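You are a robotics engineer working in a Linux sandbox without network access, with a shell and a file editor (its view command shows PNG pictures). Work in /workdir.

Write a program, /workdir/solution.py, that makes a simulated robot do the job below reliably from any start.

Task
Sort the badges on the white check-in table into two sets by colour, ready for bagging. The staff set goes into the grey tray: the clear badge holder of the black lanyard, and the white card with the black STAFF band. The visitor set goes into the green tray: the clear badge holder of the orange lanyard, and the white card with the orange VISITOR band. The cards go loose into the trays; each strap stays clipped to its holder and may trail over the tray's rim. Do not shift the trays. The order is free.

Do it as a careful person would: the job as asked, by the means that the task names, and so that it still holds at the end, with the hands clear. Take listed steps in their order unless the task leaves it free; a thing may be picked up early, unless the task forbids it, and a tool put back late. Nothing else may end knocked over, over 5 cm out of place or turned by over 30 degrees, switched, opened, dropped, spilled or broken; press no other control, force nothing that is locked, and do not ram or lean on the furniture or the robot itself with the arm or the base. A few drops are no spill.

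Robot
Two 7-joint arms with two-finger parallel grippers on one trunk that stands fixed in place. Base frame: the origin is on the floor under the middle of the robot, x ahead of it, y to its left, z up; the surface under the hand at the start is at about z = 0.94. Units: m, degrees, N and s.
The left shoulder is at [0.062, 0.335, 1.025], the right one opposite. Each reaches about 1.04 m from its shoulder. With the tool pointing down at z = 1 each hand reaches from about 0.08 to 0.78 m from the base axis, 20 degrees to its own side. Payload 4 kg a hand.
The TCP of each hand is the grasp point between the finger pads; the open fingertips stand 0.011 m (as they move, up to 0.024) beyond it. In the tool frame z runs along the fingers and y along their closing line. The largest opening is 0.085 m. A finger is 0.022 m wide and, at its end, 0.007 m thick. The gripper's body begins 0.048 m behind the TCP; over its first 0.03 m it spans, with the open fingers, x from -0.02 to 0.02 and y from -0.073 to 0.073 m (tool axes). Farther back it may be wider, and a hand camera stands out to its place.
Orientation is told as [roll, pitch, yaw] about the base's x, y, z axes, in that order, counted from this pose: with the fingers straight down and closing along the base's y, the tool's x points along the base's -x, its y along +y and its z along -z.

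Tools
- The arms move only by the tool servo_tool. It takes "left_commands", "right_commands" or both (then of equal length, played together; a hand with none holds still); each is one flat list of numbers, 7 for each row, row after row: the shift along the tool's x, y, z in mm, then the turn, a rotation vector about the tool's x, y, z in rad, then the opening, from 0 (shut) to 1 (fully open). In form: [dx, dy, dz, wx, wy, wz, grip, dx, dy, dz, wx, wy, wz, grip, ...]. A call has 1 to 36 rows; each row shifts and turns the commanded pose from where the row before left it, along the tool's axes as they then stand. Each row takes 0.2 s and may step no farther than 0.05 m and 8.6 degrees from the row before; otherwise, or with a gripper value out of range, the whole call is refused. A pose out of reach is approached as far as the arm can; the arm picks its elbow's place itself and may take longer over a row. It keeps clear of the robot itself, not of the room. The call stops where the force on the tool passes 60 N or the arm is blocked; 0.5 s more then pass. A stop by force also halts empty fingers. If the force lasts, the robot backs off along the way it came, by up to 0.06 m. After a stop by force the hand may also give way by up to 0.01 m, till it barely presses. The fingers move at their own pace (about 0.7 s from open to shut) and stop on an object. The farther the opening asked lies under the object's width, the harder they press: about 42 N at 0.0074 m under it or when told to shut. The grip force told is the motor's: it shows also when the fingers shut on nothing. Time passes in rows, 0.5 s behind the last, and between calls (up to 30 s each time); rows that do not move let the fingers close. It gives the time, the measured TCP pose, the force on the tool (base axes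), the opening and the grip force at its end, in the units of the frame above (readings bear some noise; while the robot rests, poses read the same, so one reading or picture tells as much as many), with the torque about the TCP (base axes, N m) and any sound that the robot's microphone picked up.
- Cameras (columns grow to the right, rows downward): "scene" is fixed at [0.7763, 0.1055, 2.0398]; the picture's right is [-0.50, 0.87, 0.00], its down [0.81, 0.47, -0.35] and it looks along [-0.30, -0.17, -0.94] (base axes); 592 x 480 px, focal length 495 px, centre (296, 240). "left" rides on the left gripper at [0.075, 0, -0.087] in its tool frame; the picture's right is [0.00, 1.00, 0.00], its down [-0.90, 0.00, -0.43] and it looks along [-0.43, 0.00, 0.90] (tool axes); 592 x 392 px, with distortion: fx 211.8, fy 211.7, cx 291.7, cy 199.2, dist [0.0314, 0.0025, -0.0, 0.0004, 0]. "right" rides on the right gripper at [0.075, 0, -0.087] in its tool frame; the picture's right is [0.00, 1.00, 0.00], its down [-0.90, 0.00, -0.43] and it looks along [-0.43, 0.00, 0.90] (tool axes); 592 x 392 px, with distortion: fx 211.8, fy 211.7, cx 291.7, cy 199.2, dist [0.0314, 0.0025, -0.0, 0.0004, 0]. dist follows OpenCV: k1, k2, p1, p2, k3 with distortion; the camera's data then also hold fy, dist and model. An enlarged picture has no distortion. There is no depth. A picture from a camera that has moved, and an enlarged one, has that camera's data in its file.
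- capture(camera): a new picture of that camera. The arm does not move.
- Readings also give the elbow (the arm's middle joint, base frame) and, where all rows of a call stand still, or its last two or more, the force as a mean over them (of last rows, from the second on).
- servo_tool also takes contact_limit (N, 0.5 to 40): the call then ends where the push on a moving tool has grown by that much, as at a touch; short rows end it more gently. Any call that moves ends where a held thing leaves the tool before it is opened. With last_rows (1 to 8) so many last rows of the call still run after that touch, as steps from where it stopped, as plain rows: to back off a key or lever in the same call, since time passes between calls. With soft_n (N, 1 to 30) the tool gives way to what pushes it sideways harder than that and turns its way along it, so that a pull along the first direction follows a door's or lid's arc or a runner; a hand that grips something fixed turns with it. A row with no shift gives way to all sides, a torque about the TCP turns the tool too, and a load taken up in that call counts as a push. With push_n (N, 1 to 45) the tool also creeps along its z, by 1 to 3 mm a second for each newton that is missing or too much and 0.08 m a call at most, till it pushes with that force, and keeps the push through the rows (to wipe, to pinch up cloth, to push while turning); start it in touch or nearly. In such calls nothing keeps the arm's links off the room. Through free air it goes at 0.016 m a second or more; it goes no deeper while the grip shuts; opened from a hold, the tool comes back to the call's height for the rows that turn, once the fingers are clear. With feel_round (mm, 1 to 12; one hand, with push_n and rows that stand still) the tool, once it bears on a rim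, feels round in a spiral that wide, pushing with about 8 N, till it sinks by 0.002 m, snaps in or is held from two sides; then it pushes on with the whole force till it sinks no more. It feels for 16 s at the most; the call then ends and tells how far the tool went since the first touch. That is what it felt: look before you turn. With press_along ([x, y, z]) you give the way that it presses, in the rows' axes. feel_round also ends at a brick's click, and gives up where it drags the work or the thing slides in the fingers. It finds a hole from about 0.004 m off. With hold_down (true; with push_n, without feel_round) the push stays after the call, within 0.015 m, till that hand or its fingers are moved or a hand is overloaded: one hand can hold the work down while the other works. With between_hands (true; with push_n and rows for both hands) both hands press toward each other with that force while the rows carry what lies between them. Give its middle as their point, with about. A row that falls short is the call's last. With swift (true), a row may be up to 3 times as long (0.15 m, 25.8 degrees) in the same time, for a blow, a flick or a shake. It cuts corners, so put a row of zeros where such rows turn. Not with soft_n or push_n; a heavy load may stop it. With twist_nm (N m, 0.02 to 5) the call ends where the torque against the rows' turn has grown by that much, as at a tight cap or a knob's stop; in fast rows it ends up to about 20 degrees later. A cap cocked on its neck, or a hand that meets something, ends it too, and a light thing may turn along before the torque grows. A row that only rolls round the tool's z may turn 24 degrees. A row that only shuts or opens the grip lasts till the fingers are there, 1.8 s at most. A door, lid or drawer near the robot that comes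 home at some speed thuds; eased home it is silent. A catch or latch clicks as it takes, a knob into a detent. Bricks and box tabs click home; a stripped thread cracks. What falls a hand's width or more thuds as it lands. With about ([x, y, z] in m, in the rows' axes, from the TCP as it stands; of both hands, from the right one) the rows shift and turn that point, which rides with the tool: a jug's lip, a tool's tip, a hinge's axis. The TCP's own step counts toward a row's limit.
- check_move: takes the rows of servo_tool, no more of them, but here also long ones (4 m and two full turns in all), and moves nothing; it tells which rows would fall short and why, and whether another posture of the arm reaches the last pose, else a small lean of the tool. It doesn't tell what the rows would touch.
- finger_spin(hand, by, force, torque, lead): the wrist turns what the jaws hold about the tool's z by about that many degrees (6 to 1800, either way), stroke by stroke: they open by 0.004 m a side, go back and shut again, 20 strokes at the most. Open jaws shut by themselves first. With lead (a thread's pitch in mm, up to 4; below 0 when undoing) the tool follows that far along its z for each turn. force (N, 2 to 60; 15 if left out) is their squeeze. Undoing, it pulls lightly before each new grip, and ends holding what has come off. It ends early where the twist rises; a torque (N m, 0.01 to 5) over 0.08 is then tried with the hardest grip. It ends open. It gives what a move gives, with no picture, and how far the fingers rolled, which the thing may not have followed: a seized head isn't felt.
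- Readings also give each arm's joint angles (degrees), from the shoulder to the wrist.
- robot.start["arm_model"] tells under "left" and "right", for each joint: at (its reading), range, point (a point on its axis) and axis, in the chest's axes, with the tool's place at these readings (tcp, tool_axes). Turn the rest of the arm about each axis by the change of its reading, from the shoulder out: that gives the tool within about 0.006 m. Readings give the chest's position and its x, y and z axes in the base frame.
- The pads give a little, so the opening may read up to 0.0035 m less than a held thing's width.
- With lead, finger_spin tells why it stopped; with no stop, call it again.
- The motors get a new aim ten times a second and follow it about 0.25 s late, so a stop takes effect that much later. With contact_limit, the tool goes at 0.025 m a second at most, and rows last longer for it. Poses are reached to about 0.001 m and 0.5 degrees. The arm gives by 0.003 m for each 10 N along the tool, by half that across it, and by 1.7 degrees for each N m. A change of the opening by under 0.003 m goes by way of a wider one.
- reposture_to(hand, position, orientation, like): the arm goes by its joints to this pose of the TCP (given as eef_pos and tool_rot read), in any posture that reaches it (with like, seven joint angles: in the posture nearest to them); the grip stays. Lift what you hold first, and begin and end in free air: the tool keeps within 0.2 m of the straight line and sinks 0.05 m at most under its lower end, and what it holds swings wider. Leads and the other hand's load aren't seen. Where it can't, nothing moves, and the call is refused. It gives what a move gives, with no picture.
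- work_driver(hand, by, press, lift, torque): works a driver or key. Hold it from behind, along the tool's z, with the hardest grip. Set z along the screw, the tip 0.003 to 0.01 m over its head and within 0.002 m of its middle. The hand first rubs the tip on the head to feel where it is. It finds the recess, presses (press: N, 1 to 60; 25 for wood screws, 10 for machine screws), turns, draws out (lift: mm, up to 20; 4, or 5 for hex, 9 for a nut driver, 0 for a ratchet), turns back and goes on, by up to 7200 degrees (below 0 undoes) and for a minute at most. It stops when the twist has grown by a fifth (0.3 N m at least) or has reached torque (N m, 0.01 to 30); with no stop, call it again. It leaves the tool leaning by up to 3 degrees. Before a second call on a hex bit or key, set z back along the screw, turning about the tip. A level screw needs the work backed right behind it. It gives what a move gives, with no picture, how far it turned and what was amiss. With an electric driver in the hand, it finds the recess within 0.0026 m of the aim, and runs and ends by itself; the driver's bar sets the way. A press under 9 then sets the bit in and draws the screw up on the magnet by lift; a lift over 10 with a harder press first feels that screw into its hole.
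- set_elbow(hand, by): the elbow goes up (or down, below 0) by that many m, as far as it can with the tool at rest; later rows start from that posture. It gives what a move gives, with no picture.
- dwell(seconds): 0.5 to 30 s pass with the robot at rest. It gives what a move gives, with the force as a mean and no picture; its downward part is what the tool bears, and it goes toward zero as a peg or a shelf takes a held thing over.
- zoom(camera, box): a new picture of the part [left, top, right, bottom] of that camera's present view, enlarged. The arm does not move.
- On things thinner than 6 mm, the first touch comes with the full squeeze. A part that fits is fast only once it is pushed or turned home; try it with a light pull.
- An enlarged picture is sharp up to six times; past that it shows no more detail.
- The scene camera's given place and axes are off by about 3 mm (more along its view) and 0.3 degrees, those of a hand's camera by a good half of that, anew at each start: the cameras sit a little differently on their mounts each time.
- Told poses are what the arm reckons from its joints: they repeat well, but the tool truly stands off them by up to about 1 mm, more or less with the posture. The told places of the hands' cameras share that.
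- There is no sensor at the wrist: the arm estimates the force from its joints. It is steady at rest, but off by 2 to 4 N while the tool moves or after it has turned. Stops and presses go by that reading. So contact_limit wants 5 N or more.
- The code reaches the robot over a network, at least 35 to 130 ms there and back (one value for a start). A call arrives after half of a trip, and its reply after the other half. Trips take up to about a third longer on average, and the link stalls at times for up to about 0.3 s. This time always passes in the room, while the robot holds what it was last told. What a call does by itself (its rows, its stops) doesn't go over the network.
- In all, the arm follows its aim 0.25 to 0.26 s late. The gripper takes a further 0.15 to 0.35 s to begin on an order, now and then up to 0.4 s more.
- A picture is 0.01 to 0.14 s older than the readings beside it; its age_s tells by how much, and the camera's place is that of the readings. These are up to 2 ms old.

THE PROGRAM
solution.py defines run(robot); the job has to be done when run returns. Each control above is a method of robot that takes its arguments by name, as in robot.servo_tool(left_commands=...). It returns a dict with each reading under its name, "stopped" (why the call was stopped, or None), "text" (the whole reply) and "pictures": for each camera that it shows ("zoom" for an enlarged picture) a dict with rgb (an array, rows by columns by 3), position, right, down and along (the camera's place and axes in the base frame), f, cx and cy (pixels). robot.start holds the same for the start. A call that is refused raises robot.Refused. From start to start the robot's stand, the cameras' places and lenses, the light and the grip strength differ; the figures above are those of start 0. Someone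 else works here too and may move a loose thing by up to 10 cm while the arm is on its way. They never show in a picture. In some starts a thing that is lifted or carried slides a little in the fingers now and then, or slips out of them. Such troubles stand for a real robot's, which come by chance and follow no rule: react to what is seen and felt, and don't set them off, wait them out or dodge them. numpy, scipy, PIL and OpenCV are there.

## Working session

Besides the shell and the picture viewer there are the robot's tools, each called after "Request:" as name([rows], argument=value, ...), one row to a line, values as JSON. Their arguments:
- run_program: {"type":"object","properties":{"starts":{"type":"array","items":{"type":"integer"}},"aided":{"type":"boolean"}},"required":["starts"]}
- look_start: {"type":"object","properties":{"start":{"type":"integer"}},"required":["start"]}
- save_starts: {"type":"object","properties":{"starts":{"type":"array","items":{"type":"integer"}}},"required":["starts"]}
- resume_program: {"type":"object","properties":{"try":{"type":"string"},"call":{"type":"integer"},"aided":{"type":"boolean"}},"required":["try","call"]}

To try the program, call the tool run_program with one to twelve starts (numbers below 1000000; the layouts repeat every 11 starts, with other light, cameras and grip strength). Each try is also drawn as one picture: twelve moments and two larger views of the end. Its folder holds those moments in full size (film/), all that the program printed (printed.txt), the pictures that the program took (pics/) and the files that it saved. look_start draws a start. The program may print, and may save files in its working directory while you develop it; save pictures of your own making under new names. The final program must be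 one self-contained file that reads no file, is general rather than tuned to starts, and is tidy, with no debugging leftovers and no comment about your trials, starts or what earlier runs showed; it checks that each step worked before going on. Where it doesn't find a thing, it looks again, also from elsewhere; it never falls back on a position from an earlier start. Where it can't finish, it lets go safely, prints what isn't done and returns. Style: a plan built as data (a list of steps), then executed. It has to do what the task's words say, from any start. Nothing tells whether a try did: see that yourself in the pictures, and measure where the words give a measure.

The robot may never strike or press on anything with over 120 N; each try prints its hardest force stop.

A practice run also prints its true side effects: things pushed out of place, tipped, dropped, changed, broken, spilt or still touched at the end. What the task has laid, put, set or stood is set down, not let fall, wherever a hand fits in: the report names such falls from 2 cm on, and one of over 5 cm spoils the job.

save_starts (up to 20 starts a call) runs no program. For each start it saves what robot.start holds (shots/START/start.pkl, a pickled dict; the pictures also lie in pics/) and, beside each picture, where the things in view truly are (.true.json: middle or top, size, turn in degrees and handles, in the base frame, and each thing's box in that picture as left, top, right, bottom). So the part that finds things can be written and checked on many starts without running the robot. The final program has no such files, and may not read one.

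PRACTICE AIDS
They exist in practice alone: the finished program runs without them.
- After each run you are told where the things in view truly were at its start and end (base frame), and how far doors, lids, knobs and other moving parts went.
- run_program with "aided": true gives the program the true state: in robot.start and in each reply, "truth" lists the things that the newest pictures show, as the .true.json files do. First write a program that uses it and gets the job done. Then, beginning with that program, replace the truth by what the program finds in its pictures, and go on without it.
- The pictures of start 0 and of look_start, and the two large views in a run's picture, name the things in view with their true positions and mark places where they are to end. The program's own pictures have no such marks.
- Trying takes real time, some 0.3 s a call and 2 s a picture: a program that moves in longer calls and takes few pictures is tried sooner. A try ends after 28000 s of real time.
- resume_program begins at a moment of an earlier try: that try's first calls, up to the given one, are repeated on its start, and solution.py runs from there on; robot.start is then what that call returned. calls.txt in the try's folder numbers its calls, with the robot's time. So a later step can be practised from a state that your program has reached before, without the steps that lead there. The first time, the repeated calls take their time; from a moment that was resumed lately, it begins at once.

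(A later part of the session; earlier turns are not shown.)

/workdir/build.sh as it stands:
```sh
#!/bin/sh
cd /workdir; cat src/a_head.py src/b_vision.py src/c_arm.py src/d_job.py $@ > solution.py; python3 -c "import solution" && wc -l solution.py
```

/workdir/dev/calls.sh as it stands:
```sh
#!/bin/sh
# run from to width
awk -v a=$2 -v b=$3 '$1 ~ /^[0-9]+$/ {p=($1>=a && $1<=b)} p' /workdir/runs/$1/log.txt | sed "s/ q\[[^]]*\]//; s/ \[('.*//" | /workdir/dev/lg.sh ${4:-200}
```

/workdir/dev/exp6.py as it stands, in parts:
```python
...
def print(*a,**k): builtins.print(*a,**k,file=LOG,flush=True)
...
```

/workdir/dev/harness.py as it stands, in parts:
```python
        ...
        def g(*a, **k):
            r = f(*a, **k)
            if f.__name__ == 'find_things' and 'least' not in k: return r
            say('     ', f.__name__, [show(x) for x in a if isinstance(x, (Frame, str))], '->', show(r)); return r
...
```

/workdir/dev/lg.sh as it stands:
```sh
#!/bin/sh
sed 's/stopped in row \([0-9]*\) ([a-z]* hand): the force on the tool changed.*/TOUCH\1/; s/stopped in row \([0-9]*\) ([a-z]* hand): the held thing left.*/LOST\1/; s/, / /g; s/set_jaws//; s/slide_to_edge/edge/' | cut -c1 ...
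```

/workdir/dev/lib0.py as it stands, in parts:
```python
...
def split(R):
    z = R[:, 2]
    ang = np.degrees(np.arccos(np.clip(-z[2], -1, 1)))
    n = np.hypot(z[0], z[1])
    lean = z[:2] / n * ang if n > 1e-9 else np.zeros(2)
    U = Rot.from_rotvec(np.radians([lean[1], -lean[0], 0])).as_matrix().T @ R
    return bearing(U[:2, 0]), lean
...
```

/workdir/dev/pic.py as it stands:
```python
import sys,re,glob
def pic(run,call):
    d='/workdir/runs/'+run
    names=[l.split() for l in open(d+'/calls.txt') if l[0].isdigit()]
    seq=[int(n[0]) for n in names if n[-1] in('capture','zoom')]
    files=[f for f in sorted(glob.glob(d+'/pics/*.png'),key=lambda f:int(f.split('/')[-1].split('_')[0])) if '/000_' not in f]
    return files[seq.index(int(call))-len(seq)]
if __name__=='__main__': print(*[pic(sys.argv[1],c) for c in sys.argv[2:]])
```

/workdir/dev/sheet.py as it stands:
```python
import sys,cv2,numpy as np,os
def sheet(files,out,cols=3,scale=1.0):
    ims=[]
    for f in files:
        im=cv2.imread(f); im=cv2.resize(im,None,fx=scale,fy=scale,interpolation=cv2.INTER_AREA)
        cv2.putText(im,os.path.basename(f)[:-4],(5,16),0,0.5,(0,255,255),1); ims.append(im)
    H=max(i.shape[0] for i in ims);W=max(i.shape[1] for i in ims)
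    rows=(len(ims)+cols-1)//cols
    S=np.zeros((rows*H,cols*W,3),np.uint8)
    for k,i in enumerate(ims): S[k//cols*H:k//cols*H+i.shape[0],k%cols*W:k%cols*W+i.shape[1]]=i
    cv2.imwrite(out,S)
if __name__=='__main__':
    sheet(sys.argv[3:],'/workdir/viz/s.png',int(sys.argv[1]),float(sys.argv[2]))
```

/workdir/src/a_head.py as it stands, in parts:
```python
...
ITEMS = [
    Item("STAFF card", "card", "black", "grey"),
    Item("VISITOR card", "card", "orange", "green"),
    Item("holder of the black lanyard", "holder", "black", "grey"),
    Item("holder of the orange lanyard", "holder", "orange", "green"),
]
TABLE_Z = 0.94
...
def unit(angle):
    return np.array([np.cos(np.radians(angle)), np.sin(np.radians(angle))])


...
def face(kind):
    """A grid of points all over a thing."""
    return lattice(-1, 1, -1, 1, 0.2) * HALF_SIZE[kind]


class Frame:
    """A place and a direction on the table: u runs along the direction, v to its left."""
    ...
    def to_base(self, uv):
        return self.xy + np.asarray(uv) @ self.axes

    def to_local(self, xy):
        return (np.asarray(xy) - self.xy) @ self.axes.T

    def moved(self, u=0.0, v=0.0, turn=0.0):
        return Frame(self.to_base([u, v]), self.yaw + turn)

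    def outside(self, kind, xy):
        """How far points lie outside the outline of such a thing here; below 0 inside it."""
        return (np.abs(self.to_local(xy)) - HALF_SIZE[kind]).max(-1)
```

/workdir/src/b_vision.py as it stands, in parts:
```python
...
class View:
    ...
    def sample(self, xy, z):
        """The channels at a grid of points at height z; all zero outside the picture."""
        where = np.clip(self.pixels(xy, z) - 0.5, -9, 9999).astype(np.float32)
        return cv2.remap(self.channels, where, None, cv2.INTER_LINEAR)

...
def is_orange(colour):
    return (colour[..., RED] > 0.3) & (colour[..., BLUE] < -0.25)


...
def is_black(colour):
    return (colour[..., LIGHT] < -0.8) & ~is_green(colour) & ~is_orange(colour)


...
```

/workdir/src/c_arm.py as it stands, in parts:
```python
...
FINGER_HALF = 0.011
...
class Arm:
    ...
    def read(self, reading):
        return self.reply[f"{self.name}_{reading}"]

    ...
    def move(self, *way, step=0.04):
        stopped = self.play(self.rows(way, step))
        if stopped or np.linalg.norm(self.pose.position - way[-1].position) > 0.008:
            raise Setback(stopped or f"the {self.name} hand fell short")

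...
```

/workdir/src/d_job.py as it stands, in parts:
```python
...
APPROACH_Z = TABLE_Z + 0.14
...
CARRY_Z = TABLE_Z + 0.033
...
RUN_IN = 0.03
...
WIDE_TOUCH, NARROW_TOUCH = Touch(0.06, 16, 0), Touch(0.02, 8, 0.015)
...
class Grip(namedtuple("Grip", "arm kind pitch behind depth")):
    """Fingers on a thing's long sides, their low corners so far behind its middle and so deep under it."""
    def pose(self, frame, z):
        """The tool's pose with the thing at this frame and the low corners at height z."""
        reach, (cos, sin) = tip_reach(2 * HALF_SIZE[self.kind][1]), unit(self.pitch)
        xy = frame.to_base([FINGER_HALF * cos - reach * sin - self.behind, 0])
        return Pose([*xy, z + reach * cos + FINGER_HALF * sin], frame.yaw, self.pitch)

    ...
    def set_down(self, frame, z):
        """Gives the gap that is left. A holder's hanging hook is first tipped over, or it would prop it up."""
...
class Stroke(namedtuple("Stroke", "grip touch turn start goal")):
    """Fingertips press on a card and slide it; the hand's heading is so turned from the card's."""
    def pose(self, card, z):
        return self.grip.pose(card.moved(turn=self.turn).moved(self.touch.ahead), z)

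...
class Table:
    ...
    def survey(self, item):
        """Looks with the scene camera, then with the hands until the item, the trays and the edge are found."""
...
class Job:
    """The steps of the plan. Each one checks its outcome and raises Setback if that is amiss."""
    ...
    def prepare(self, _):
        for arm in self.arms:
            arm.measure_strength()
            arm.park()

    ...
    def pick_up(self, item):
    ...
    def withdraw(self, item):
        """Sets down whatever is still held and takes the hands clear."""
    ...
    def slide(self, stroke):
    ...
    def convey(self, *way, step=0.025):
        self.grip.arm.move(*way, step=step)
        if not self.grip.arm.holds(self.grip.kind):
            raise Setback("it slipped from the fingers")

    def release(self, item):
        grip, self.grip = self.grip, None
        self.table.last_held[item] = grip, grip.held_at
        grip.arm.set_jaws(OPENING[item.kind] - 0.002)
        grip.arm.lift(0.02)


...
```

```bash
cd /workdir && cat > dev/truth.py <<'EOF'
import sys,re,ast
p=None
for l in open(f'/workdir/runs/{sys.argv[1]}/log.txt'):
    m=re.match(r'(\d+) (\S*)capture (\w+) (\[.*\])',l)
    if m:
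        for t in ast.literal_eval(m.group(4)):
            if t[0].startswith(sys.argv[2]) and t!=p: print(m.group(1),m.group(2),m.group(3),*t[1:]); p=t
EOF
for s in 37 38 39; do echo == $s; python3 dev/truth.py 026_start$s long;  python3 dev/truth.py 026_start$s orange; done
```

```text
== 37
9 perform>locate>survey> scene [0.475, -0.34, 0.942] -81.0 0
127 perform>carry> scene [0.475, -0.343, 0.95] -82.0 1
129 perform>carry> scene [0.591, -0.246, 1.031] -2.0 0
130 perform>carry> right [0.591, -0.246, 1.032] -2.0 0
137 perform>locate>survey> scene [0.639, -0.234, 0.972] -20.0 33
301 perform>confirm> left [0.634, -0.234, 0.97] -20.0 31
327 perform>carry> scene [0.636, -0.232, 0.978] -20.0 31
329 perform>carry> scene [0.582, -0.251, 1.061] -6.0 31
338 perform>confirm> right [0.787, -0.255, 0.945] -2.0 0
9 perform>locate>survey> scene [0.235, -0.08, 0.942] -180.0 0
265 perform>carry> scene [0.233, -0.079, 0.949] -179.0 0
272 perform>locate>survey> scene [0.398, 0.097, 0.948] -9.0 6
290 perform>carry> scene [0.4, 0.098, 0.957] -11.0 7
292 perform>carry> scene [0.465, 0.127, 1.038] -3.0 7
301 perform>confirm> left [0.648, 0.118, 0.945] -3.0 0
== 38
9 perform>locate>survey> scene [0.575, -0.24, 0.942] -81.0 0
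124 perform>carry> scene [0.576, -0.242, 0.949] -82.0 0
126 perform>carry> scene [0.688, -0.159, 1.033] -1.0 3
127 perform>carry> right [0.688, -0.159, 1.034] -1.0 3
134 perform>locate>survey> scene [0.7, -0.172, 0.957] 15.0 17
154 perform>carry> scene [0.699, -0.174, 0.962] 16.0 17
156 perform>carry> scene [0.691, -0.161, 1.048] 2.0 17
157 perform>carry> right [0.691, -0.16, 1.047] 2.0 17
166 perform>confirm> right [0.872, -0.157, 0.96] -1.0 17
9 perform>locate>survey> scene [0.335, 0.02, 0.942] -180.0 0
186 perform>carry> scene [0.334, 0.019, 0.952] -179.0 0
193 perform>locate>survey> scene [0.553, 0.235, 0.951] -24.0 16
215 perform>carry> scene [0.553, 0.235, 0.958] -26.0 16
217 perform>carry> scene [0.572, 0.216, 1.04] -3.0 16
218 perform>carry> left [0.572, 0.215, 1.041] -3.0 16
226 perform>confirm> left [0.751, 0.22, 0.945] -3.0 0
== 39
9 perform>locate>survey> scene [0.475, -0.29, 0.942] -81.0 0
127 perform>carry> scene [0.476, -0.294, 0.949] -81.0 0
134 perform>locate>survey> scene [0.584, -0.215, 0.942] 6.0 0
153 perform>carry> scene [0.586, -0.215, 0.949] 7.0 0
155 perform>carry> scene [0.587, -0.205, 1.032] 2.0 0
164 perform>confirm> right [0.787, -0.207, 0.945] 1.0 0
9 perform>locate>survey> scene [0.235, -0.03, 0.942] -180.0 0
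185 perform>carry> scene [0.232, -0.031, 0.951] -179.0 0
192 perform>locate>survey> scene [0.412, 0.138, 0.948] -5.0 6
210 perform>carry> scene [0.412, 0.14, 0.957] -7.0 6
212 perform>carry> scene [0.473, 0.167, 1.037] -1.0 7
221 perform>confirm> left [0.653, 0.171, 0.945] -2.0 0
```

```bash
cd /workdir && cat > dev/stats.py <<'EOF'
import sys,re,glob,numpy as np
ins=[];cg=[];hg=[];fz=[]
for d in sorted(sum((glob.glob(f'/workdir/runs/{a}_*') for a in sys.argv[1:]),[])):
    L=open(d+'/log.txt').read().splitlines()
    for i,l in enumerate(L):
        if 'take>aim>capture' in l and "'card'" in L[i+1] and 'None' not in L[i+1]:
            x,y,yaw=map(float,re.search(r'-> F\((.*)\)',L[i+1]).group(1).split(','))
            if abs(yaw)<10 and x<0.33: ins.append((round((x-0.2)%0.1*1000),round(y,2),round(yaw)))
        m=re.search(r'>take [lr] .* w([\d.]+) g([\d.]+)',l)
        if m: (cg if float(m.group(1))<0.06 else hg).append((float(m.group(1)),float(m.group(2))))
        m=re.search(r' F\[([^\]]*)\]',l)
        if m: fz.append((np.linalg.norm(eval(m.group(1))),d[-10:],l[:60]))
print('inset',sorted(i[0] for i in ins)); print('y',sorted(set(i[1] for i in ins))); print('yaw',sorted(i[2] for i in ins))
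print('card',np.percentile(cg,[0,10,50,90,100],axis=0).T); print('holder',np.percentile(hg,[0,10,50,90,100],axis=0).T)
print(sorted(fz)[-3:])
EOF
python3 dev/stats.py 022 023 024 026
```

```text
inset [15, 16, 17, 17, 17, 17, 18, 18, 18, 18, 18, 19, 19, 19, 19, 19, 19, 19, 19, 19, 19, 19, 20, 20, 20, 20, 20, 20, 20, 20, 20, 20, 21, 21, 21, 21, 21, 22, 22, 22, 23, 23, 24]
y [0.05, 0.06, 0.1, 0.11, 0.13, 0.14, 0.15, 0.2]
yaw [-1, -1, -1, -1, -1, -1, -1, -1, -1, -1, -1, -1, 0, 0, 0, 0, 0, 0, 0, 0, 0, 0, 0, 0, 0, 0, 0, 0, 0, 0, 0, 0, 0, 0, 0, 0, 0, 0, 0, 1, 1, 1, 1]
card [[ 0.0537  0.054   0.054   0.0541  0.0544]
 [ 5.7    11.9    13.8    16.56   19.8   ]]
holder [[ 0.0672  0.0686  0.072   0.0721  0.0739]
 [ 0.      0.26   13.1    15.6    22.1   ]]
[(np.float64(19.061479480879758), '24_start37', '27 slide_to_edge>slide>wipe><genexpr>>glide r t54.2 p[0.2693'), (np.float64(21.214381914163795), '24_start37', '122 slide_to_edge>slide>wipe><genexpr>>glide l t172.3 p[0.26'), (np.float64(36.94292895805637), '24_start36', '158 lay_down>set_down>lower l t249.1 p[0.7136, 0.1726, 0.966')]
```

```bash
cd /workdir && dev/calls.sh 024_start36 146 162 220 | grep -v 'find_tray '; for r in 023_start36 023_start37 023_start38 026_start39 026_start38; do echo $r; grep 'lay_down>set_down>lower' runs/$r/log.txt | head -4 | sed 's/perform>//; s/lay_down>set_down>//' | dev/lg.sh 200; done
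```

```text
146 pick_up>take>aim>capture left
      find_near ['card' 'F(0.2155,0.1359,-0.1)'] -> F(0.2208,0.1346,0.6)
147 pick_up>take>descend>move l t229.6 p[0.1865 0.1347 0.9724] r[-0.2 24.7 -179.1] F[1.6 0.3 0.6] w0.0663 g0.0 
148 pick_up>take>descend>lower l t230.7 p[0.1861 0.1339 0.965] r[0.3 25.1 -179.4] F[-1.7 -0.3 -1.0] w0.0663 g0.1 
149 pick_up>take>descend>lower l t232.3 p[0.1866 0.1341 0.9554] r[0.2 25.1 -179.5] F[1.9 1.4 0.7] w0.0663 g0.1 
150 pick_up>take>squeeze> l t234.5 p[0.1865 0.1339 0.9564] r[-0.1 25.1 -179.7] F[1.7 0.5 2.5] w0.054 g14.3 
151 pick_up>take l t237.1 p[0.1865 0.1341 0.9747] r[-0.1 25.0 -179.2] F[0.7 0.9 -0.8] w0.054 g14.3 
152 carry>capture scene
153 carry>convey>convey>move l t241.0 p[0.4488 0.1667 1.0276] r[0.1 24.9 -179.1] F[0.6 1.3 -2.6] w0.054 g14.0 
154 carry>capture scene
155 carry>capture left
      find_tray_near ['green' 'F(0.6806,0.1710,-179.0)'] -> F(0.6796,0.1720,-179.5)
156 carry>convey>convey>move l t244.2 p[0.6837 0.1725 1.0271] r[0.2 25.0 -179.1] F[0.3 1.2 -0.9] w0.054 g14.1 
157 lay_down>set_down>lower l t247.4 p[0.7144 0.1727 0.9744] r[-0.2 25.2 -179.6] F[-0.1 -2.1 1.1] w0.054 g15.0 
158 lay_down>set_down>lower l t249.1 p[0.7136 0.1726 0.9661] r[0.2 24.9 -179.5] F[-18.6 -1.1 31.9] w0.054 g14.6 
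159 lay_down>release> l t251.5 p[0.7131 0.1714 0.9662] r[0.2 24.9 -179.4] F[0.0 2.0 -0.7] w0.0645 g0.1 
160 lay_down>release>lift>glide l t252.7 p[0.7138 0.1721 0.9854] r[0.2 24.9 -179.4] F[-0.4 1.7 -0.8] w0.0645 g0.0 
161 confirm>move l t253.9 p[0.6847 0.172 1.0279] r[-0.5 24.9 -179.7] F[1.1 3.2 -0.6] w0.0645 g0.1 
162 confirm>capture left
      find_near ['card' 'F(0.7485,0.1726,0.5)'] -> F(0.7487,0.1731,-0.5)
023_start36
51 lower r t95.0 p[0.7434 -0.1376 0.9739] r[-0.2 24.9 179.1] F[-0.2 0.3 0.1] w0.054 g14.2 q[-147 -45 -145 62 -23 54 -3] 
52 lower r t96.6 p[0.7445 -0.1386 0.966] r[0.5 25.0 179.5] F[0.6 0.2 2.4] w0.054 g14.4 q[-147 -46 -145 63 -23 53 -3] 
101 lower l t174.7 p[0.7169 0.1722 0.9738] r[-0.2 20.3 -179.7] F[-0.2 0.5 -0.6] w0.054 g14.6 q[-143 -48 -128 65 -39 63 9] 
102 lower l t176.3 p[0.7154 0.1725 0.9661] r[0.0 19.8 -179.2] F[-1.3 -0.3 5.2] w0.054 g15.0 q[-143 -48 -128 65 -40 63 9] 
023_start37
51 lower r t97.2 p[0.7463 -0.1826 0.9723] r[0.0 24.9 179.3] F[0.7 1.1 -0.1] w0.0541 g13.9 q[-149 -45 -141 65 -29 54 5] 
52 lower r t98.6 p[0.7477 -0.184 0.9664] r[0.0 25.0 179.3] F[-0.2 0.7 1.7] w0.0541 g13.4 q[-150 -45 -142 66 -28 52 5] 
131 lower r t207.6 p[0.7107 0.1195 0.9733] r[0.2 38.1 -179.7] F[0.5 1.0 -0.6] w0.0541 g13.3 q[31 58 -42 48 71 67 -70] 
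132 lower r t209.7 p[0.7098 0.1191 0.9664] r[0.2 38.1 -179.2] F[0.0 -0.4 1.7] w0.0541 g13.2 q[30 58 -42 49 71 66 -70] TOUCH5
023_start38
50 lower r t92.9 p[0.8441 -0.0885 0.9755] r[0.2 35.0 178.0] F[0.4 1.3 -0.7] w0.054 g15.7 q[13 58 -32 41 50 58 -43] 
51 lower r t94.7 p[0.8445 -0.0872 0.9647] r[0.2 35.0 178.6] F[0.2 0.1 0.9] w0.054 g14.7 q[12 58 -32 43 50 57 -43] 
99 lower l t167.4 p[0.813 0.2212 0.9753] r[0.2 24.9 -179.3] F[0.4 -0.8 -0.3] w0.054 g12.9 q[-1 53 -30 47 34 62 -25] 
100 lower l t169.2 p[0.8133 0.2204 0.9665] r[0.2 25.0 -179.8] F[-0.3 0.2 2.7] w0.054 g12.8 q[-1 53 -32 48 36 61 -26] 
026_start39
51 lower r t96.6 p[0.7474 -0.1335 0.9746] r[-0.2 25.0 178.9] F[0.7 -0.5 0.3] w0.0541 g11.8 q[-148 -46 -147 61 -22 54 -5] 
52 lower r t98.3 p[0.7476 -0.1337 0.9664] r[0.4 25.2 179.6] F[0.4 -0.1 1.1] w0.0541 g12.2 q[-148 -46 -147 62 -22 53 -4] 
101 lower l t174.9 p[0.7157 0.1696 0.973] r[-0.1 20.1 179.4] F[-0.9 0.4 1.9] w0.0541 g12.2 q[-143 -47 -129 65 -39 63 10] 
102 lower l t176.6 p[0.7151 0.1688 0.9664] r[0.0 20.1 180.0] F[-0.7 -0.2 0.1] w0.0541 g12.1 q[-143 -48 -129 66 -39 62 10] 
026_start38
50 lower r t92.3 p[0.8444 -0.0869 0.9721] r[-0.2 35.1 178.2] F[-0.5 -0.4 1.9] w0.054 g15.7 q[12 58 -32 42 50 57 -43] 
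51 lower r t93.7 p[0.8437 -0.0874 0.9649] r[0.4 34.8 178.6] F[-0.9 0.3 0.1] w0.054 g14.7 q[12 58 -32 42 50 57 -43] 
99 lower l t165.4 p[0.813 0.22 0.9741] r[-0.1 24.9 179.8] F[-0.5 0.3 -0.5] w0.054 g13.1 q[-1 53 -31 47 34 62 -24] 
100 lower l t167.0 p[0.814 0.2205 0.9668] r[0.0 25.0 179.8] F[0.7 -0.1 2.8] w0.054 g13.0 q[-1 53 -31 48 34 60 -25] 
```

```bash
cd /workdir && cat > dev/shuffle.py <<'EOF'


_plain = run
def run(robot):
    rng = np.random.default_rng(int(np.asarray(robot.start['pictures']['scene']['rgb']).sum()) + 2)
    job = Job(robot); job.prepare(None); t = job.table; t.survey(ITEMS[0])
    for item in [ITEMS[1], ITEMS[0], ITEMS[2], ITEMS[3]]:
        old = t.items[item]
        for _ in range(200):
            f = Frame(old.xy + unit(rng.uniform(0, 360)) * rng.uniform(0.06, 0.1), old.yaw + rng.uniform(-35, 35))
            pts = np.vstack([Frame(xy, f.yaw).to_base(1.15 * face(item.kind)) for xy in np.linspace(old.xy, f.xy, 5)[1:]])
            if (t.edge.to_local(f.xy)[0] > 0.04 and all(p.outside(o.kind, pts).min() > 0.005 for o, p in t.items.items() if o != item)
                    and not is_orange(t.scene.sample(f.to_base(face(item.kind)), TABLE_Z)).any()
                    and not is_black(t.scene.sample(f.to_base(0.7 * face(item.kind)), TABLE_Z)).any()):
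                break
        else:
            continue
        try:
            if item.kind == 'card':
                grip = Grip(job.arms[item == ITEMS[0]], 'card', 0, FINGER_HALF, 0)
                grip.arm.move(grip.pose(Frame(old.xy, 0), APPROACH_Z))
                job.slide(Stroke(grip, WIDE_TOUCH, 90, old, f))
            else:
                job.pick_up(item); grip = job.grip
                job.convey(grip.pose(grip.held_at, CARRY_Z), grip.pose(f.moved(-RUN_IN), CARRY_Z)); grip.set_down(f, TABLE_Z); job.release(item)
        except Setback as e: print('shuffle', e)
        job.withdraw(item); t.items[item] = f
        print('moved', item.name[-14:], np.round(f.xy, 3), round(f.yaw))
    _plain(robot)
EOF
./build.sh dev/shuffle.py dev/harness.py
```

```text
1156 solution.py
```

Request:
run_program(starts=[36,37,38,40,41], aided=true)

```text
start 36: the program ran to its end; ended at 471 s after 259 calls; force stops 0; side effects: none; picture: runs/027_start36/film.png
truly, at the start (base frame, m): long black lanyard's badge holder middle [0.476, -0.29, 0.942], turned -81.0 degrees; packed tray middle [0.77, -0.17, 0.965], turned 0.0 degrees; orange lanyard's badge holder middle [0.235, -0.03, 0.942], turned -180.0 degrees; returns tray middle [0.68, 0.17, 0.965], turned -90.0 degrees; access card middle [0.29, 0.1, 0.94], turned -90.0 degrees; access card middle [0.29, 0.22, 0.94], turned -90.0 degrees; orange lanyard middle [0.288, -0.139, 0.945], its own corners [[0.291, -0.094, 0.941], [0.31, -0.088, 0.943], [0.292, -0.094, 0.943], [0.31, -0.087, 0.941]], 76% lying open; tape crimp middle [0.296, -0.076, 0.943], turned to 8.8 degrees (shut -170.0, open 170.0); swivel ring middle [0.289, -0.058, 0.944], turned to -0.0 degrees (shut 0.0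, open 360.0); snap hook middle [0.283, -0.038, 0.943], turned to -71.0 degrees (shut -76.0, open 75.0); tape crimp middle [0.469, -0.197, 0.942], turned to -5.9 degrees (shut -170.0, open 170.0); swivel ring middle [0.469, -0.216, 0.943], turned to -0.0 degrees (shut 0.0, open 360.0); snap hook middle [0.469, -0.237, 0.943], turned to -9.3 degrees (shut -75.0, open 75.0); long black lanyard middle [0.576, -0.088, 0.943], its own corners [[0.479, -0.181, 0.941], [0.479, -0.181, 0.943], [0.459, -0.181, 0.943], [0.459, -0.181, 0.941]], 61% lying open
truly, at the end (base frame, m): long black lanyard's badge holder middle [0.784, -0.212, 0.945], turned -1.0 degrees; packed tray middle [0.77, -0.17, 0.965], turned 0.0 degrees; orange lanyard's badge holder middle [0.65, 0.172, 0.945], turned 2.0 degrees; returns tray middle [0.681, 0.17, 0.965], turned -90.0 degrees; access card middle [0.78, -0.136, 0.943], turned 1.0 degrees; access card middle [0.75, 0.171, 0.944], turned -1.0 degrees; check-in sign middle [0.67, 0.497, 0.961], turned -88.0 degrees
truly, parts that move: tape crimp turns from -170 (shut) to 170 (open) degrees: 8.8 at the start, 8.8 to 9 on the way, 9 at the end; swivel ring turns from 0 (shut) to 360 (open) degrees: -0 at the start, -0 to -0 on the way, -0 at the end; snap hook turns from -76 (shut) to 75 (open) degrees: -71 at the start, -72.1 to -71 on the way, -72.1 at the end; tape crimp turns from -170 (shut) to 170 (open) degrees: -5.9 at the start, -5.9 to -5.9 on the way, -5.9 at the end; swivel ring turns from 0 (shut) to 360 (open) degrees: -0 at the start, -0 to -0 on the way, -0 at the end; snap hook turns from -75 (shut) to 75 (open) degrees: -9.3 at the start, -9.3 to -9.3 on the way, -9.3 at the end; snap hook turns from -76 (shut) to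 75 (open) degrees: -71 at the start, -75.7 to -62.9 on the way, -75.7 at the end; swivel ring turns from 0 (shut) to 360 (open) degrees: -0 at the start, -26 to 240.9 on the way, 0 at the end
moved VISITOR card [0.3   0.313] -60
moved STAFF card [0.372 0.076] -60
moved  black lanyard [ 0.538 -0.23 ] -68
moved orange lanyard [0.252 0.034] 148

start 37: the program ran to its end; ended at 615 s after 482 calls; force stops 0; side effects: none; picture: runs/027_start37/film.png
truly, at the start (base frame, m): long black lanyard's badge holder middle [0.475, -0.34, 0.942], turned -81.0 degrees; packed tray middle [0.77, -0.22, 0.965], turned 0.0 degrees; orange lanyard's badge holder middle [0.235, -0.08, 0.942], turned -180.0 degrees; returns tray middle [0.68, 0.12, 0.965], turned -90.0 degrees; access card middle [0.29, 0.05, 0.94], turned -90.0 degrees; access card middle [0.29, 0.17, 0.94], turned -90.0 degrees; orange lanyard middle [0.288, -0.189, 0.945], its own corners [[0.291, -0.144, 0.941], [0.31, -0.138, 0.943], [0.292, -0.144, 0.943], [0.31, -0.137, 0.941]], 76% lying open; tape crimp middle [0.296, -0.126, 0.943], turned to 8.8 degrees (shut -170.0, open 170.0); swivel ring middle [0.289, -0.108, 0.944], turned to -0.0 degrees (shut 0.0, open 360.0); snap hook middle [0.283, -0.088, 0.943], turned to -71.0 degrees (shut -76.0, open 75.0); tape crimp middle [0.469, -0.247, 0.942], turned to -5.9 degrees (shut -170.0, open 170.0); swivel ring middle [0.469, -0.266, 0.943], turned to -0.0 degrees (shut 0.0, open 360.0); snap hook middle [0.468, -0.287, 0.943], turned to -9.3 degrees (shut -75.0, open 75.0); long black lanyard middle [0.576, -0.138, 0.943], its own corners [[0.479, -0.231, 0.941], [0.479, -0.231, 0.943], [0.459, -0.231, 0.943], [0.459,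 -0.231, 0.941]], 61% lying open
truly, at the end (base frame, m): long black lanyard's badge holder middle [0.779, -0.255, 0.945], turned -1.0 degrees; packed tray middle [0.77, -0.22, 0.965], turned 0.0 degrees; orange lanyard's badge holder middle [0.649, 0.119, 0.945], turned 1.0 degrees; returns tray middle [0.68, 0.12, 0.965], turned -90.0 degrees; access card middle [0.354, 0.014, 0.94], turned -78.0 degrees; access card middle [0.75, 0.119, 0.944], turned -179.0 degrees
truly, parts that move: tape crimp turns from -170 (shut) to 170 (open) degrees: 8.8 at the start, 8.8 to 9.4 on the way, 9.4 at the end; swivel ring turns from 0 (shut) to 360 (open) degrees: -0 at the start, -0 to 0.1 on the way, 0.1 at the end; snap hook turns from -76 (shut) to 75 (open) degrees: -71 at the start, -73 to -71 on the way, -73 at the end; tape crimp turns from -170 (shut) to 170 (open) degrees: -5.9 at the start, -5.9 to -5.9 on the way, -5.9 at the end; swivel ring turns from 0 (shut) to 360 (open) degrees: -0 at the start, -0 to -0 on the way, -0 at the end; snap hook turns from -75 (shut) to 75 (open) degrees: -9.3 at the start, -9.3 to -9.3 on the way, -9.3 at the end; snap hook turns from -75 (shut) to 75 (open) degrees: -9.3 at the start, -36.7 to -1.7 on the way, -2.5 at the end; swivel ring turns from 0 (shut) to 360 (open) degrees: -0 at the start, -182.4 to 180 on the way, 180 at the end
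moved VISITOR card [0.349 0.234] -106
moved STAFF card [0.356 0.007] -78
moved  black lanyard [ 0.386 -0.343] -78
moved orange lanyard [0.244 0.01 ] -173
STAFF card, slide_to_edge: it has no free way to the table's edge
STAFF card, slide_to_edge: it has no free way to the table's edge
STAFF card, slide_to_edge: it has no free way to the table's edge
STAFF card, locate: it, its tray or the table's edge is nowhere to be seen
STAFF card, locate: it, its tray or the table's edge is nowhere to be seen
Not done: the STAFF card is not in the grey tray.

start 38: the program ran to its end; ended at 646 s after 527 calls; force stops 0; side effects: none; picture: runs/027_start38/film.png
truly, at the start (base frame, m): long black lanyard's badge holder middle [0.575, -0.24, 0.942], turned -81.0 degrees; packed tray middle [0.87, -0.12, 0.965], turned 0.0 degrees; orange lanyard's badge holder middle [0.335, 0.02, 0.942], turned -180.0 degrees; returns tray middle [0.78, 0.22, 0.965], turned -90.0 degrees; access card middle [0.39, 0.15, 0.94], turned -90.0 degrees; access card middle [0.39, 0.27, 0.94], turned -90.0 degrees; snap hook middle [0.383, 0.012, 0.943], turned to -71.0 degrees (shut -76.0, open 75.0); swivel ring middle [0.389, -0.008, 0.944], turned to -0.0 degrees (shut 0.0, open 360.0); tape crimp middle [0.396, -0.026, 0.943], turned to 8.8 degrees (shut -170.0, open 170.0); orange lanyard middle [0.388, -0.089, 0.945], its own corners [[0.391, -0.044, 0.941], [0.41, -0.038, 0.943], [0.392, -0.044, 0.943], [0.41, -0.038, 0.941]], 76% lying open
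truly, at the end (base frame, m): long black lanyard's badge holder middle [0.886, -0.159, 0.945], turned 0.0 degrees; packed tray middle [0.87, -0.12, 0.965], turned 0.0 degrees; orange lanyard's badge holder middle [0.75, 0.218, 0.945], turned 0.0 degrees; returns tray middle [0.78, 0.219, 0.965], turned -90.0 degrees; access card middle [0.405, 0.129, 0.94], turned -72.0 degrees; access card middle [0.849, 0.219, 0.944], turned -1.0 degrees
truly, parts that move: snap hook turns from -76 (shut) to 75 (open) degrees: -71 at the start, -75.9 to 18.9 on the way, 18.7 at the end; swivel ring turns from 0 (shut) to 360 (open) degrees: -0 at the start, -76.5 to 180.6 on the way, -0.1 at the end; tape crimp turns from -170 (shut) to 170 (open) degrees: 8.8 at the start, -5.9 to 80.4 on the way, -5.9 at the end; tape crimp turns from -170 (shut) to 170 (open) degrees: 8.8 at the start, 8.8 to 8.8 on the way, 8.8 at the end; tape crimp turns from -170 (shut) to 170 (open) degrees: -5.9 at the start, -5.9 to -5.9 on the way, -5.9 at the end; snap hook turns from -76 (shut) to 75 (open) degrees: -71 at the start, -72.4 to -71 on the way, -72.4 at the end; swivel ring turns from 0 (shut) to 360 (open) degrees: -0 at the start, -0 to -0 on the way, 0 at the end; swivel ring turns from 0 (shut) to 360 (open) degrees: -0 at the start, -0 to -0 on the way, -0 at the end
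moved VISITOR card [0.389 0.349] -82
moved STAFF card [0.461 0.088] -98
moved  black lanyard [ 0.489 -0.262] -53
moved orange lanyard [0.356 0.091] -172
STAFF card, slide_to_edge: it has no free way to the table's edge
STAFF card, slide_to_edge: it has no free way to the table's edge
STAFF card, slide_to_edge: it has no free way to the table's edge
STAFF card, locate: it, its tray or the table's edge is nowhere to be seen
STAFF card, slide_to_edge: it is no longer where it was seen
STAFF card, locate: it, its tray or the table's edge is nowhere to be seen
Not done: the STAFF card is not in the grey tray.

start 40: the program ran to its end; ended at 419 s after 239 calls; force stops 0; side effects: none; picture: runs/027_start40/film.png
truly, at the start (base frame, m): long black lanyard's badge holder middle [0.475, -0.34, 0.942], turned -81.0 degrees; packed tray middle [0.77, -0.22, 0.965], turned 0.0 degrees; orange lanyard's badge holder middle [0.235, -0.08, 0.942], turned -180.0 degrees; returns tray middle [0.68, 0.12, 0.965], turned -90.0 degrees; access card middle [0.29, 0.05, 0.94], turned -90.0 degrees; access card middle [0.29, 0.17, 0.94], turned -90.0 degrees; swivel ring middle [0.469, -0.266, 0.943], turned to -0.0 degrees (shut 0.0, open 360.0); tape crimp middle [0.469, -0.247, 0.942], turned to -5.9 degrees (shut -170.0, open 170.0); snap hook middle [0.468, -0.287, 0.943], turned to -9.3 degrees (shut -75.0, open 75.0); orange lanyard middle [0.288, -0.189, 0.945], its own corners [[0.291, -0.144, 0.941], [0.31, -0.138, 0.943], [0.292, -0.144, 0.943], [0.31, -0.137, 0.941]], 76% lying open; tape crimp middle [0.296, -0.126, 0.943], turned to 8.8 degrees (shut -170.0, open 170.0); swivel ring middle [0.289, -0.108, 0.944], turned to -0.0 degrees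 (shut 0.0, open 360.0); snap hook middle [0.283, -0.088, 0.943], turned to -71.0 degrees (shut -76.0, open 75.0); long black lanyard middle [0.576, -0.138, 0.943], its own corners [[0.479, -0.231, 0.941], [0.479, -0.231, 0.943], [0.459, -0.231, 0.943], [0.459, -0.231, 0.941]], 61% lying open
truly, at the end (base frame, m): long black lanyard's badge holder middle [0.787, -0.254, 0.945], turned 0.0 degrees; packed tray middle [0.77, -0.22, 0.965], turned 0.0 degrees; orange lanyard's badge holder middle [0.649, 0.121, 0.945], turned 0.0 degrees; returns tray middle [0.68, 0.12, 0.965], turned -90.0 degrees; access card middle [0.784, -0.184, 0.943], turned -1.0 degrees; access card middle [0.748, 0.122, 0.944], turned 0.0 degrees
truly, parts that move: swivel ring turns from 0 (shut) to 360 (open) degrees: -0 at the start, -0 to -0 on the way, -0 at the end; tape crimp turns from -170 (shut) to 170 (open) degrees: -5.9 at the start, -5.9 to -5.9 on the way, -5.9 at the end; snap hook turns from -75 (shut) to 75 (open) degrees: -9.3 at the start, -9.3 to -9.3 on the way, -9.3 at the end; tape crimp turns from -170 (shut) to 170 (open) degrees: 8.8 at the start, 8.8 to 8.8 on the way, 8.8 at the end; swivel ring turns from 0 (shut) to 360 (open) degrees: -0 at the start, -0 to -0 on the way, -0 at the end; snap hook turns from -76 (shut) to 75 (open) degrees: -71 at the start, -71 to -71 on the way, -71 at the end; snap hook turns from -75 (shut) to 75 (open) degrees: -9.3 at the start, -27.5 to 13.6 on the way, -6.3 at the end; swivel ring turns from 0 (shut) to 360 (open) degrees: -0 at the start, -38.7 to 53.4 on the way, -0 at the end
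moved VISITOR card [0.239 0.237] -55
moved STAFF card [ 0.344 -0.006] -61
moved  black lanyard [ 0.436 -0.386] -73

start 41: the program ran to its end; ended at 478 s after 267 calls; force stops 0; side effects: none; picture: runs/027_start41/film.png
truly, at the start (base frame, m): long black lanyard's badge holder middle [0.576, -0.24, 0.942], turned -81.0 degrees; packed tray middle [0.87, -0.12, 0.965], turned 0.0 degrees; orange lanyard's badge holder middle [0.335, 0.02, 0.942], turned -180.0 degrees; returns tray middle [0.78, 0.22, 0.965], turned -90.0 degrees; access card middle [0.39, 0.15, 0.94], turned -90.0 degrees; access card middle [0.39, 0.27, 0.94], turned -90.0 degrees; orange lanyard middle [0.388, -0.089, 0.945], its own corners [[0.391, -0.044, 0.941], [0.41, -0.038, 0.943], [0.392, -0.044, 0.943], [0.41, -0.037, 0.941]], 76% lying open; tape crimp middle [0.396, -0.026, 0.943], turned to 8.8 degrees (shut -170.0, open 170.0); swivel ring middle [0.389, -0.008, 0.944], turned to -0.0 degrees (shut 0.0, open 360.0); snap hook middle [0.383, 0.012, 0.943], turned to -71.0 degrees (shut -76.0, open 75.0); tape crimp middle [0.569, -0.147, 0.942], turned to -5.9 degrees (shut -170.0, open 170.0); swivel ring middle [0.569, -0.166, 0.943], turned to -0.0 degrees (shut 0.0, open 360.0); snap hook middle [0.569, -0.187, 0.943], turned to -9.3 degrees (shut -75.0, open 75.0); long black lanyard middle [0.676, -0.038, 0.943], its own corners [[0.579, -0.131, 0.941], [0.579, -0.131, 0.943], [0.559, -0.131, 0.943], [0.559, -0.131, 0.941]], 61% lying open
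truly, at the end (base frame, m): long black lanyard's badge holder middle [0.887, -0.156, 0.945], turned 0.0 degrees; packed tray middle [0.87, -0.12, 0.965], turned 0.0 degrees; orange lanyard's badge holder middle [0.751, 0.218, 0.945], turned 0.0 degrees; returns tray middle [0.78, 0.22, 0.965], turned -90.0 degrees; access card middle [0.882, -0.085, 0.943], turned -2.0 degrees; access card middle [0.848, 0.221, 0.944], turned 2.0 degrees
truly, parts that move: tape crimp turns from -170 (shut) to 170 (open) degrees: 8.8 at the start, 8.8 to 8.8 on the way, 8.8 at the end; swivel ring turns from 0 (shut) to 360 (open) degrees: -0 at the start, -0 to -0 on the way, -0 at the end; snap hook turns from -76 (shut) to 75 (open) degrees: -71 at the start, -71 to -71 on the way, -71 at the end; tape crimp turns from -170 (shut) to 170 (open) degrees: -5.9 at the start, -5.9 to -5.9 on the way, -5.9 at the end; swivel ring turns from 0 (shut) to 360 (open) degrees: -0 at the start, -0 to -0 on the way, -0 at the end; snap hook turns from -75 (shut) to 75 (open) degrees: -9.3 at the start, -9.3 to -9.3 on the way, -9.3 at the end; snap hook turns from -76 (shut) to 75 (open) degrees: -71 at the start, -75.9 to -47 on the way, -75.9 at the end; swivel ring turns from 0 (shut) to 360 (open) degrees: -0 at the start, -69.6 to 55.2 on the way, -0 at the end
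moved VISITOR card [0.478 0.3  ] -63
moved STAFF card [0.452 0.127] -63
moved  black lanyard [ 0.502 -0.294] -99
moved orange lanyard [0.351 0.083] -174
STAFF card, slide_to_edge: the hand's camera does not show the table's edge
```

```bash
cd /workdir && a=$(grep 'survey>capture scene' runs/027_start37/log.txt | tail -1 | cut -d' ' -f1); b=$(grep 'survey>capture scene' runs/027_start38/log.txt | tail -1 | cut -d' ' -f1); c=$(grep -B1 'find_edge.*None' runs/027_start41/log.txt | head -1 | cut -d' ' -f1); grep -A1 'slide_to_edge>capture' runs/027_start41/log.txt | sed "s/ \[('.*//"; c=$(grep 'slide_to_edge>capture' runs/027_start41/log.txt | head -1 | cut -d' ' -f1); d=$(grep -B1 'find_near.*None' runs/027_start38/log.txt | head -1 | cut -d' ' -f1); echo $a $b $c $d; python3 dev/sheet.py 3 1.0 $(python3 dev/pic.py 027_start37 $a $((a+2))) $(python3 dev/pic.py 027_start38 $((b+2)) $d) $(python3 dev/pic.py 027_start41 $c)
```

```text
92 perform>slide_to_edge>capture right
      find_edge ['F(0.2961,0.2515,0.1)'] -> None
--
107 perform>slide_to_edge>capture right
      find_edge ['F(0.2961,0.2515,0.0)'] -> F(0.3026,0.2515,0.3)
--
159 perform>slide_to_edge>capture left
      find_edge ['F(0.2959,0.5327,0.0)'] -> F(0.2994,0.5327,0.1)
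473 519 92 410
```

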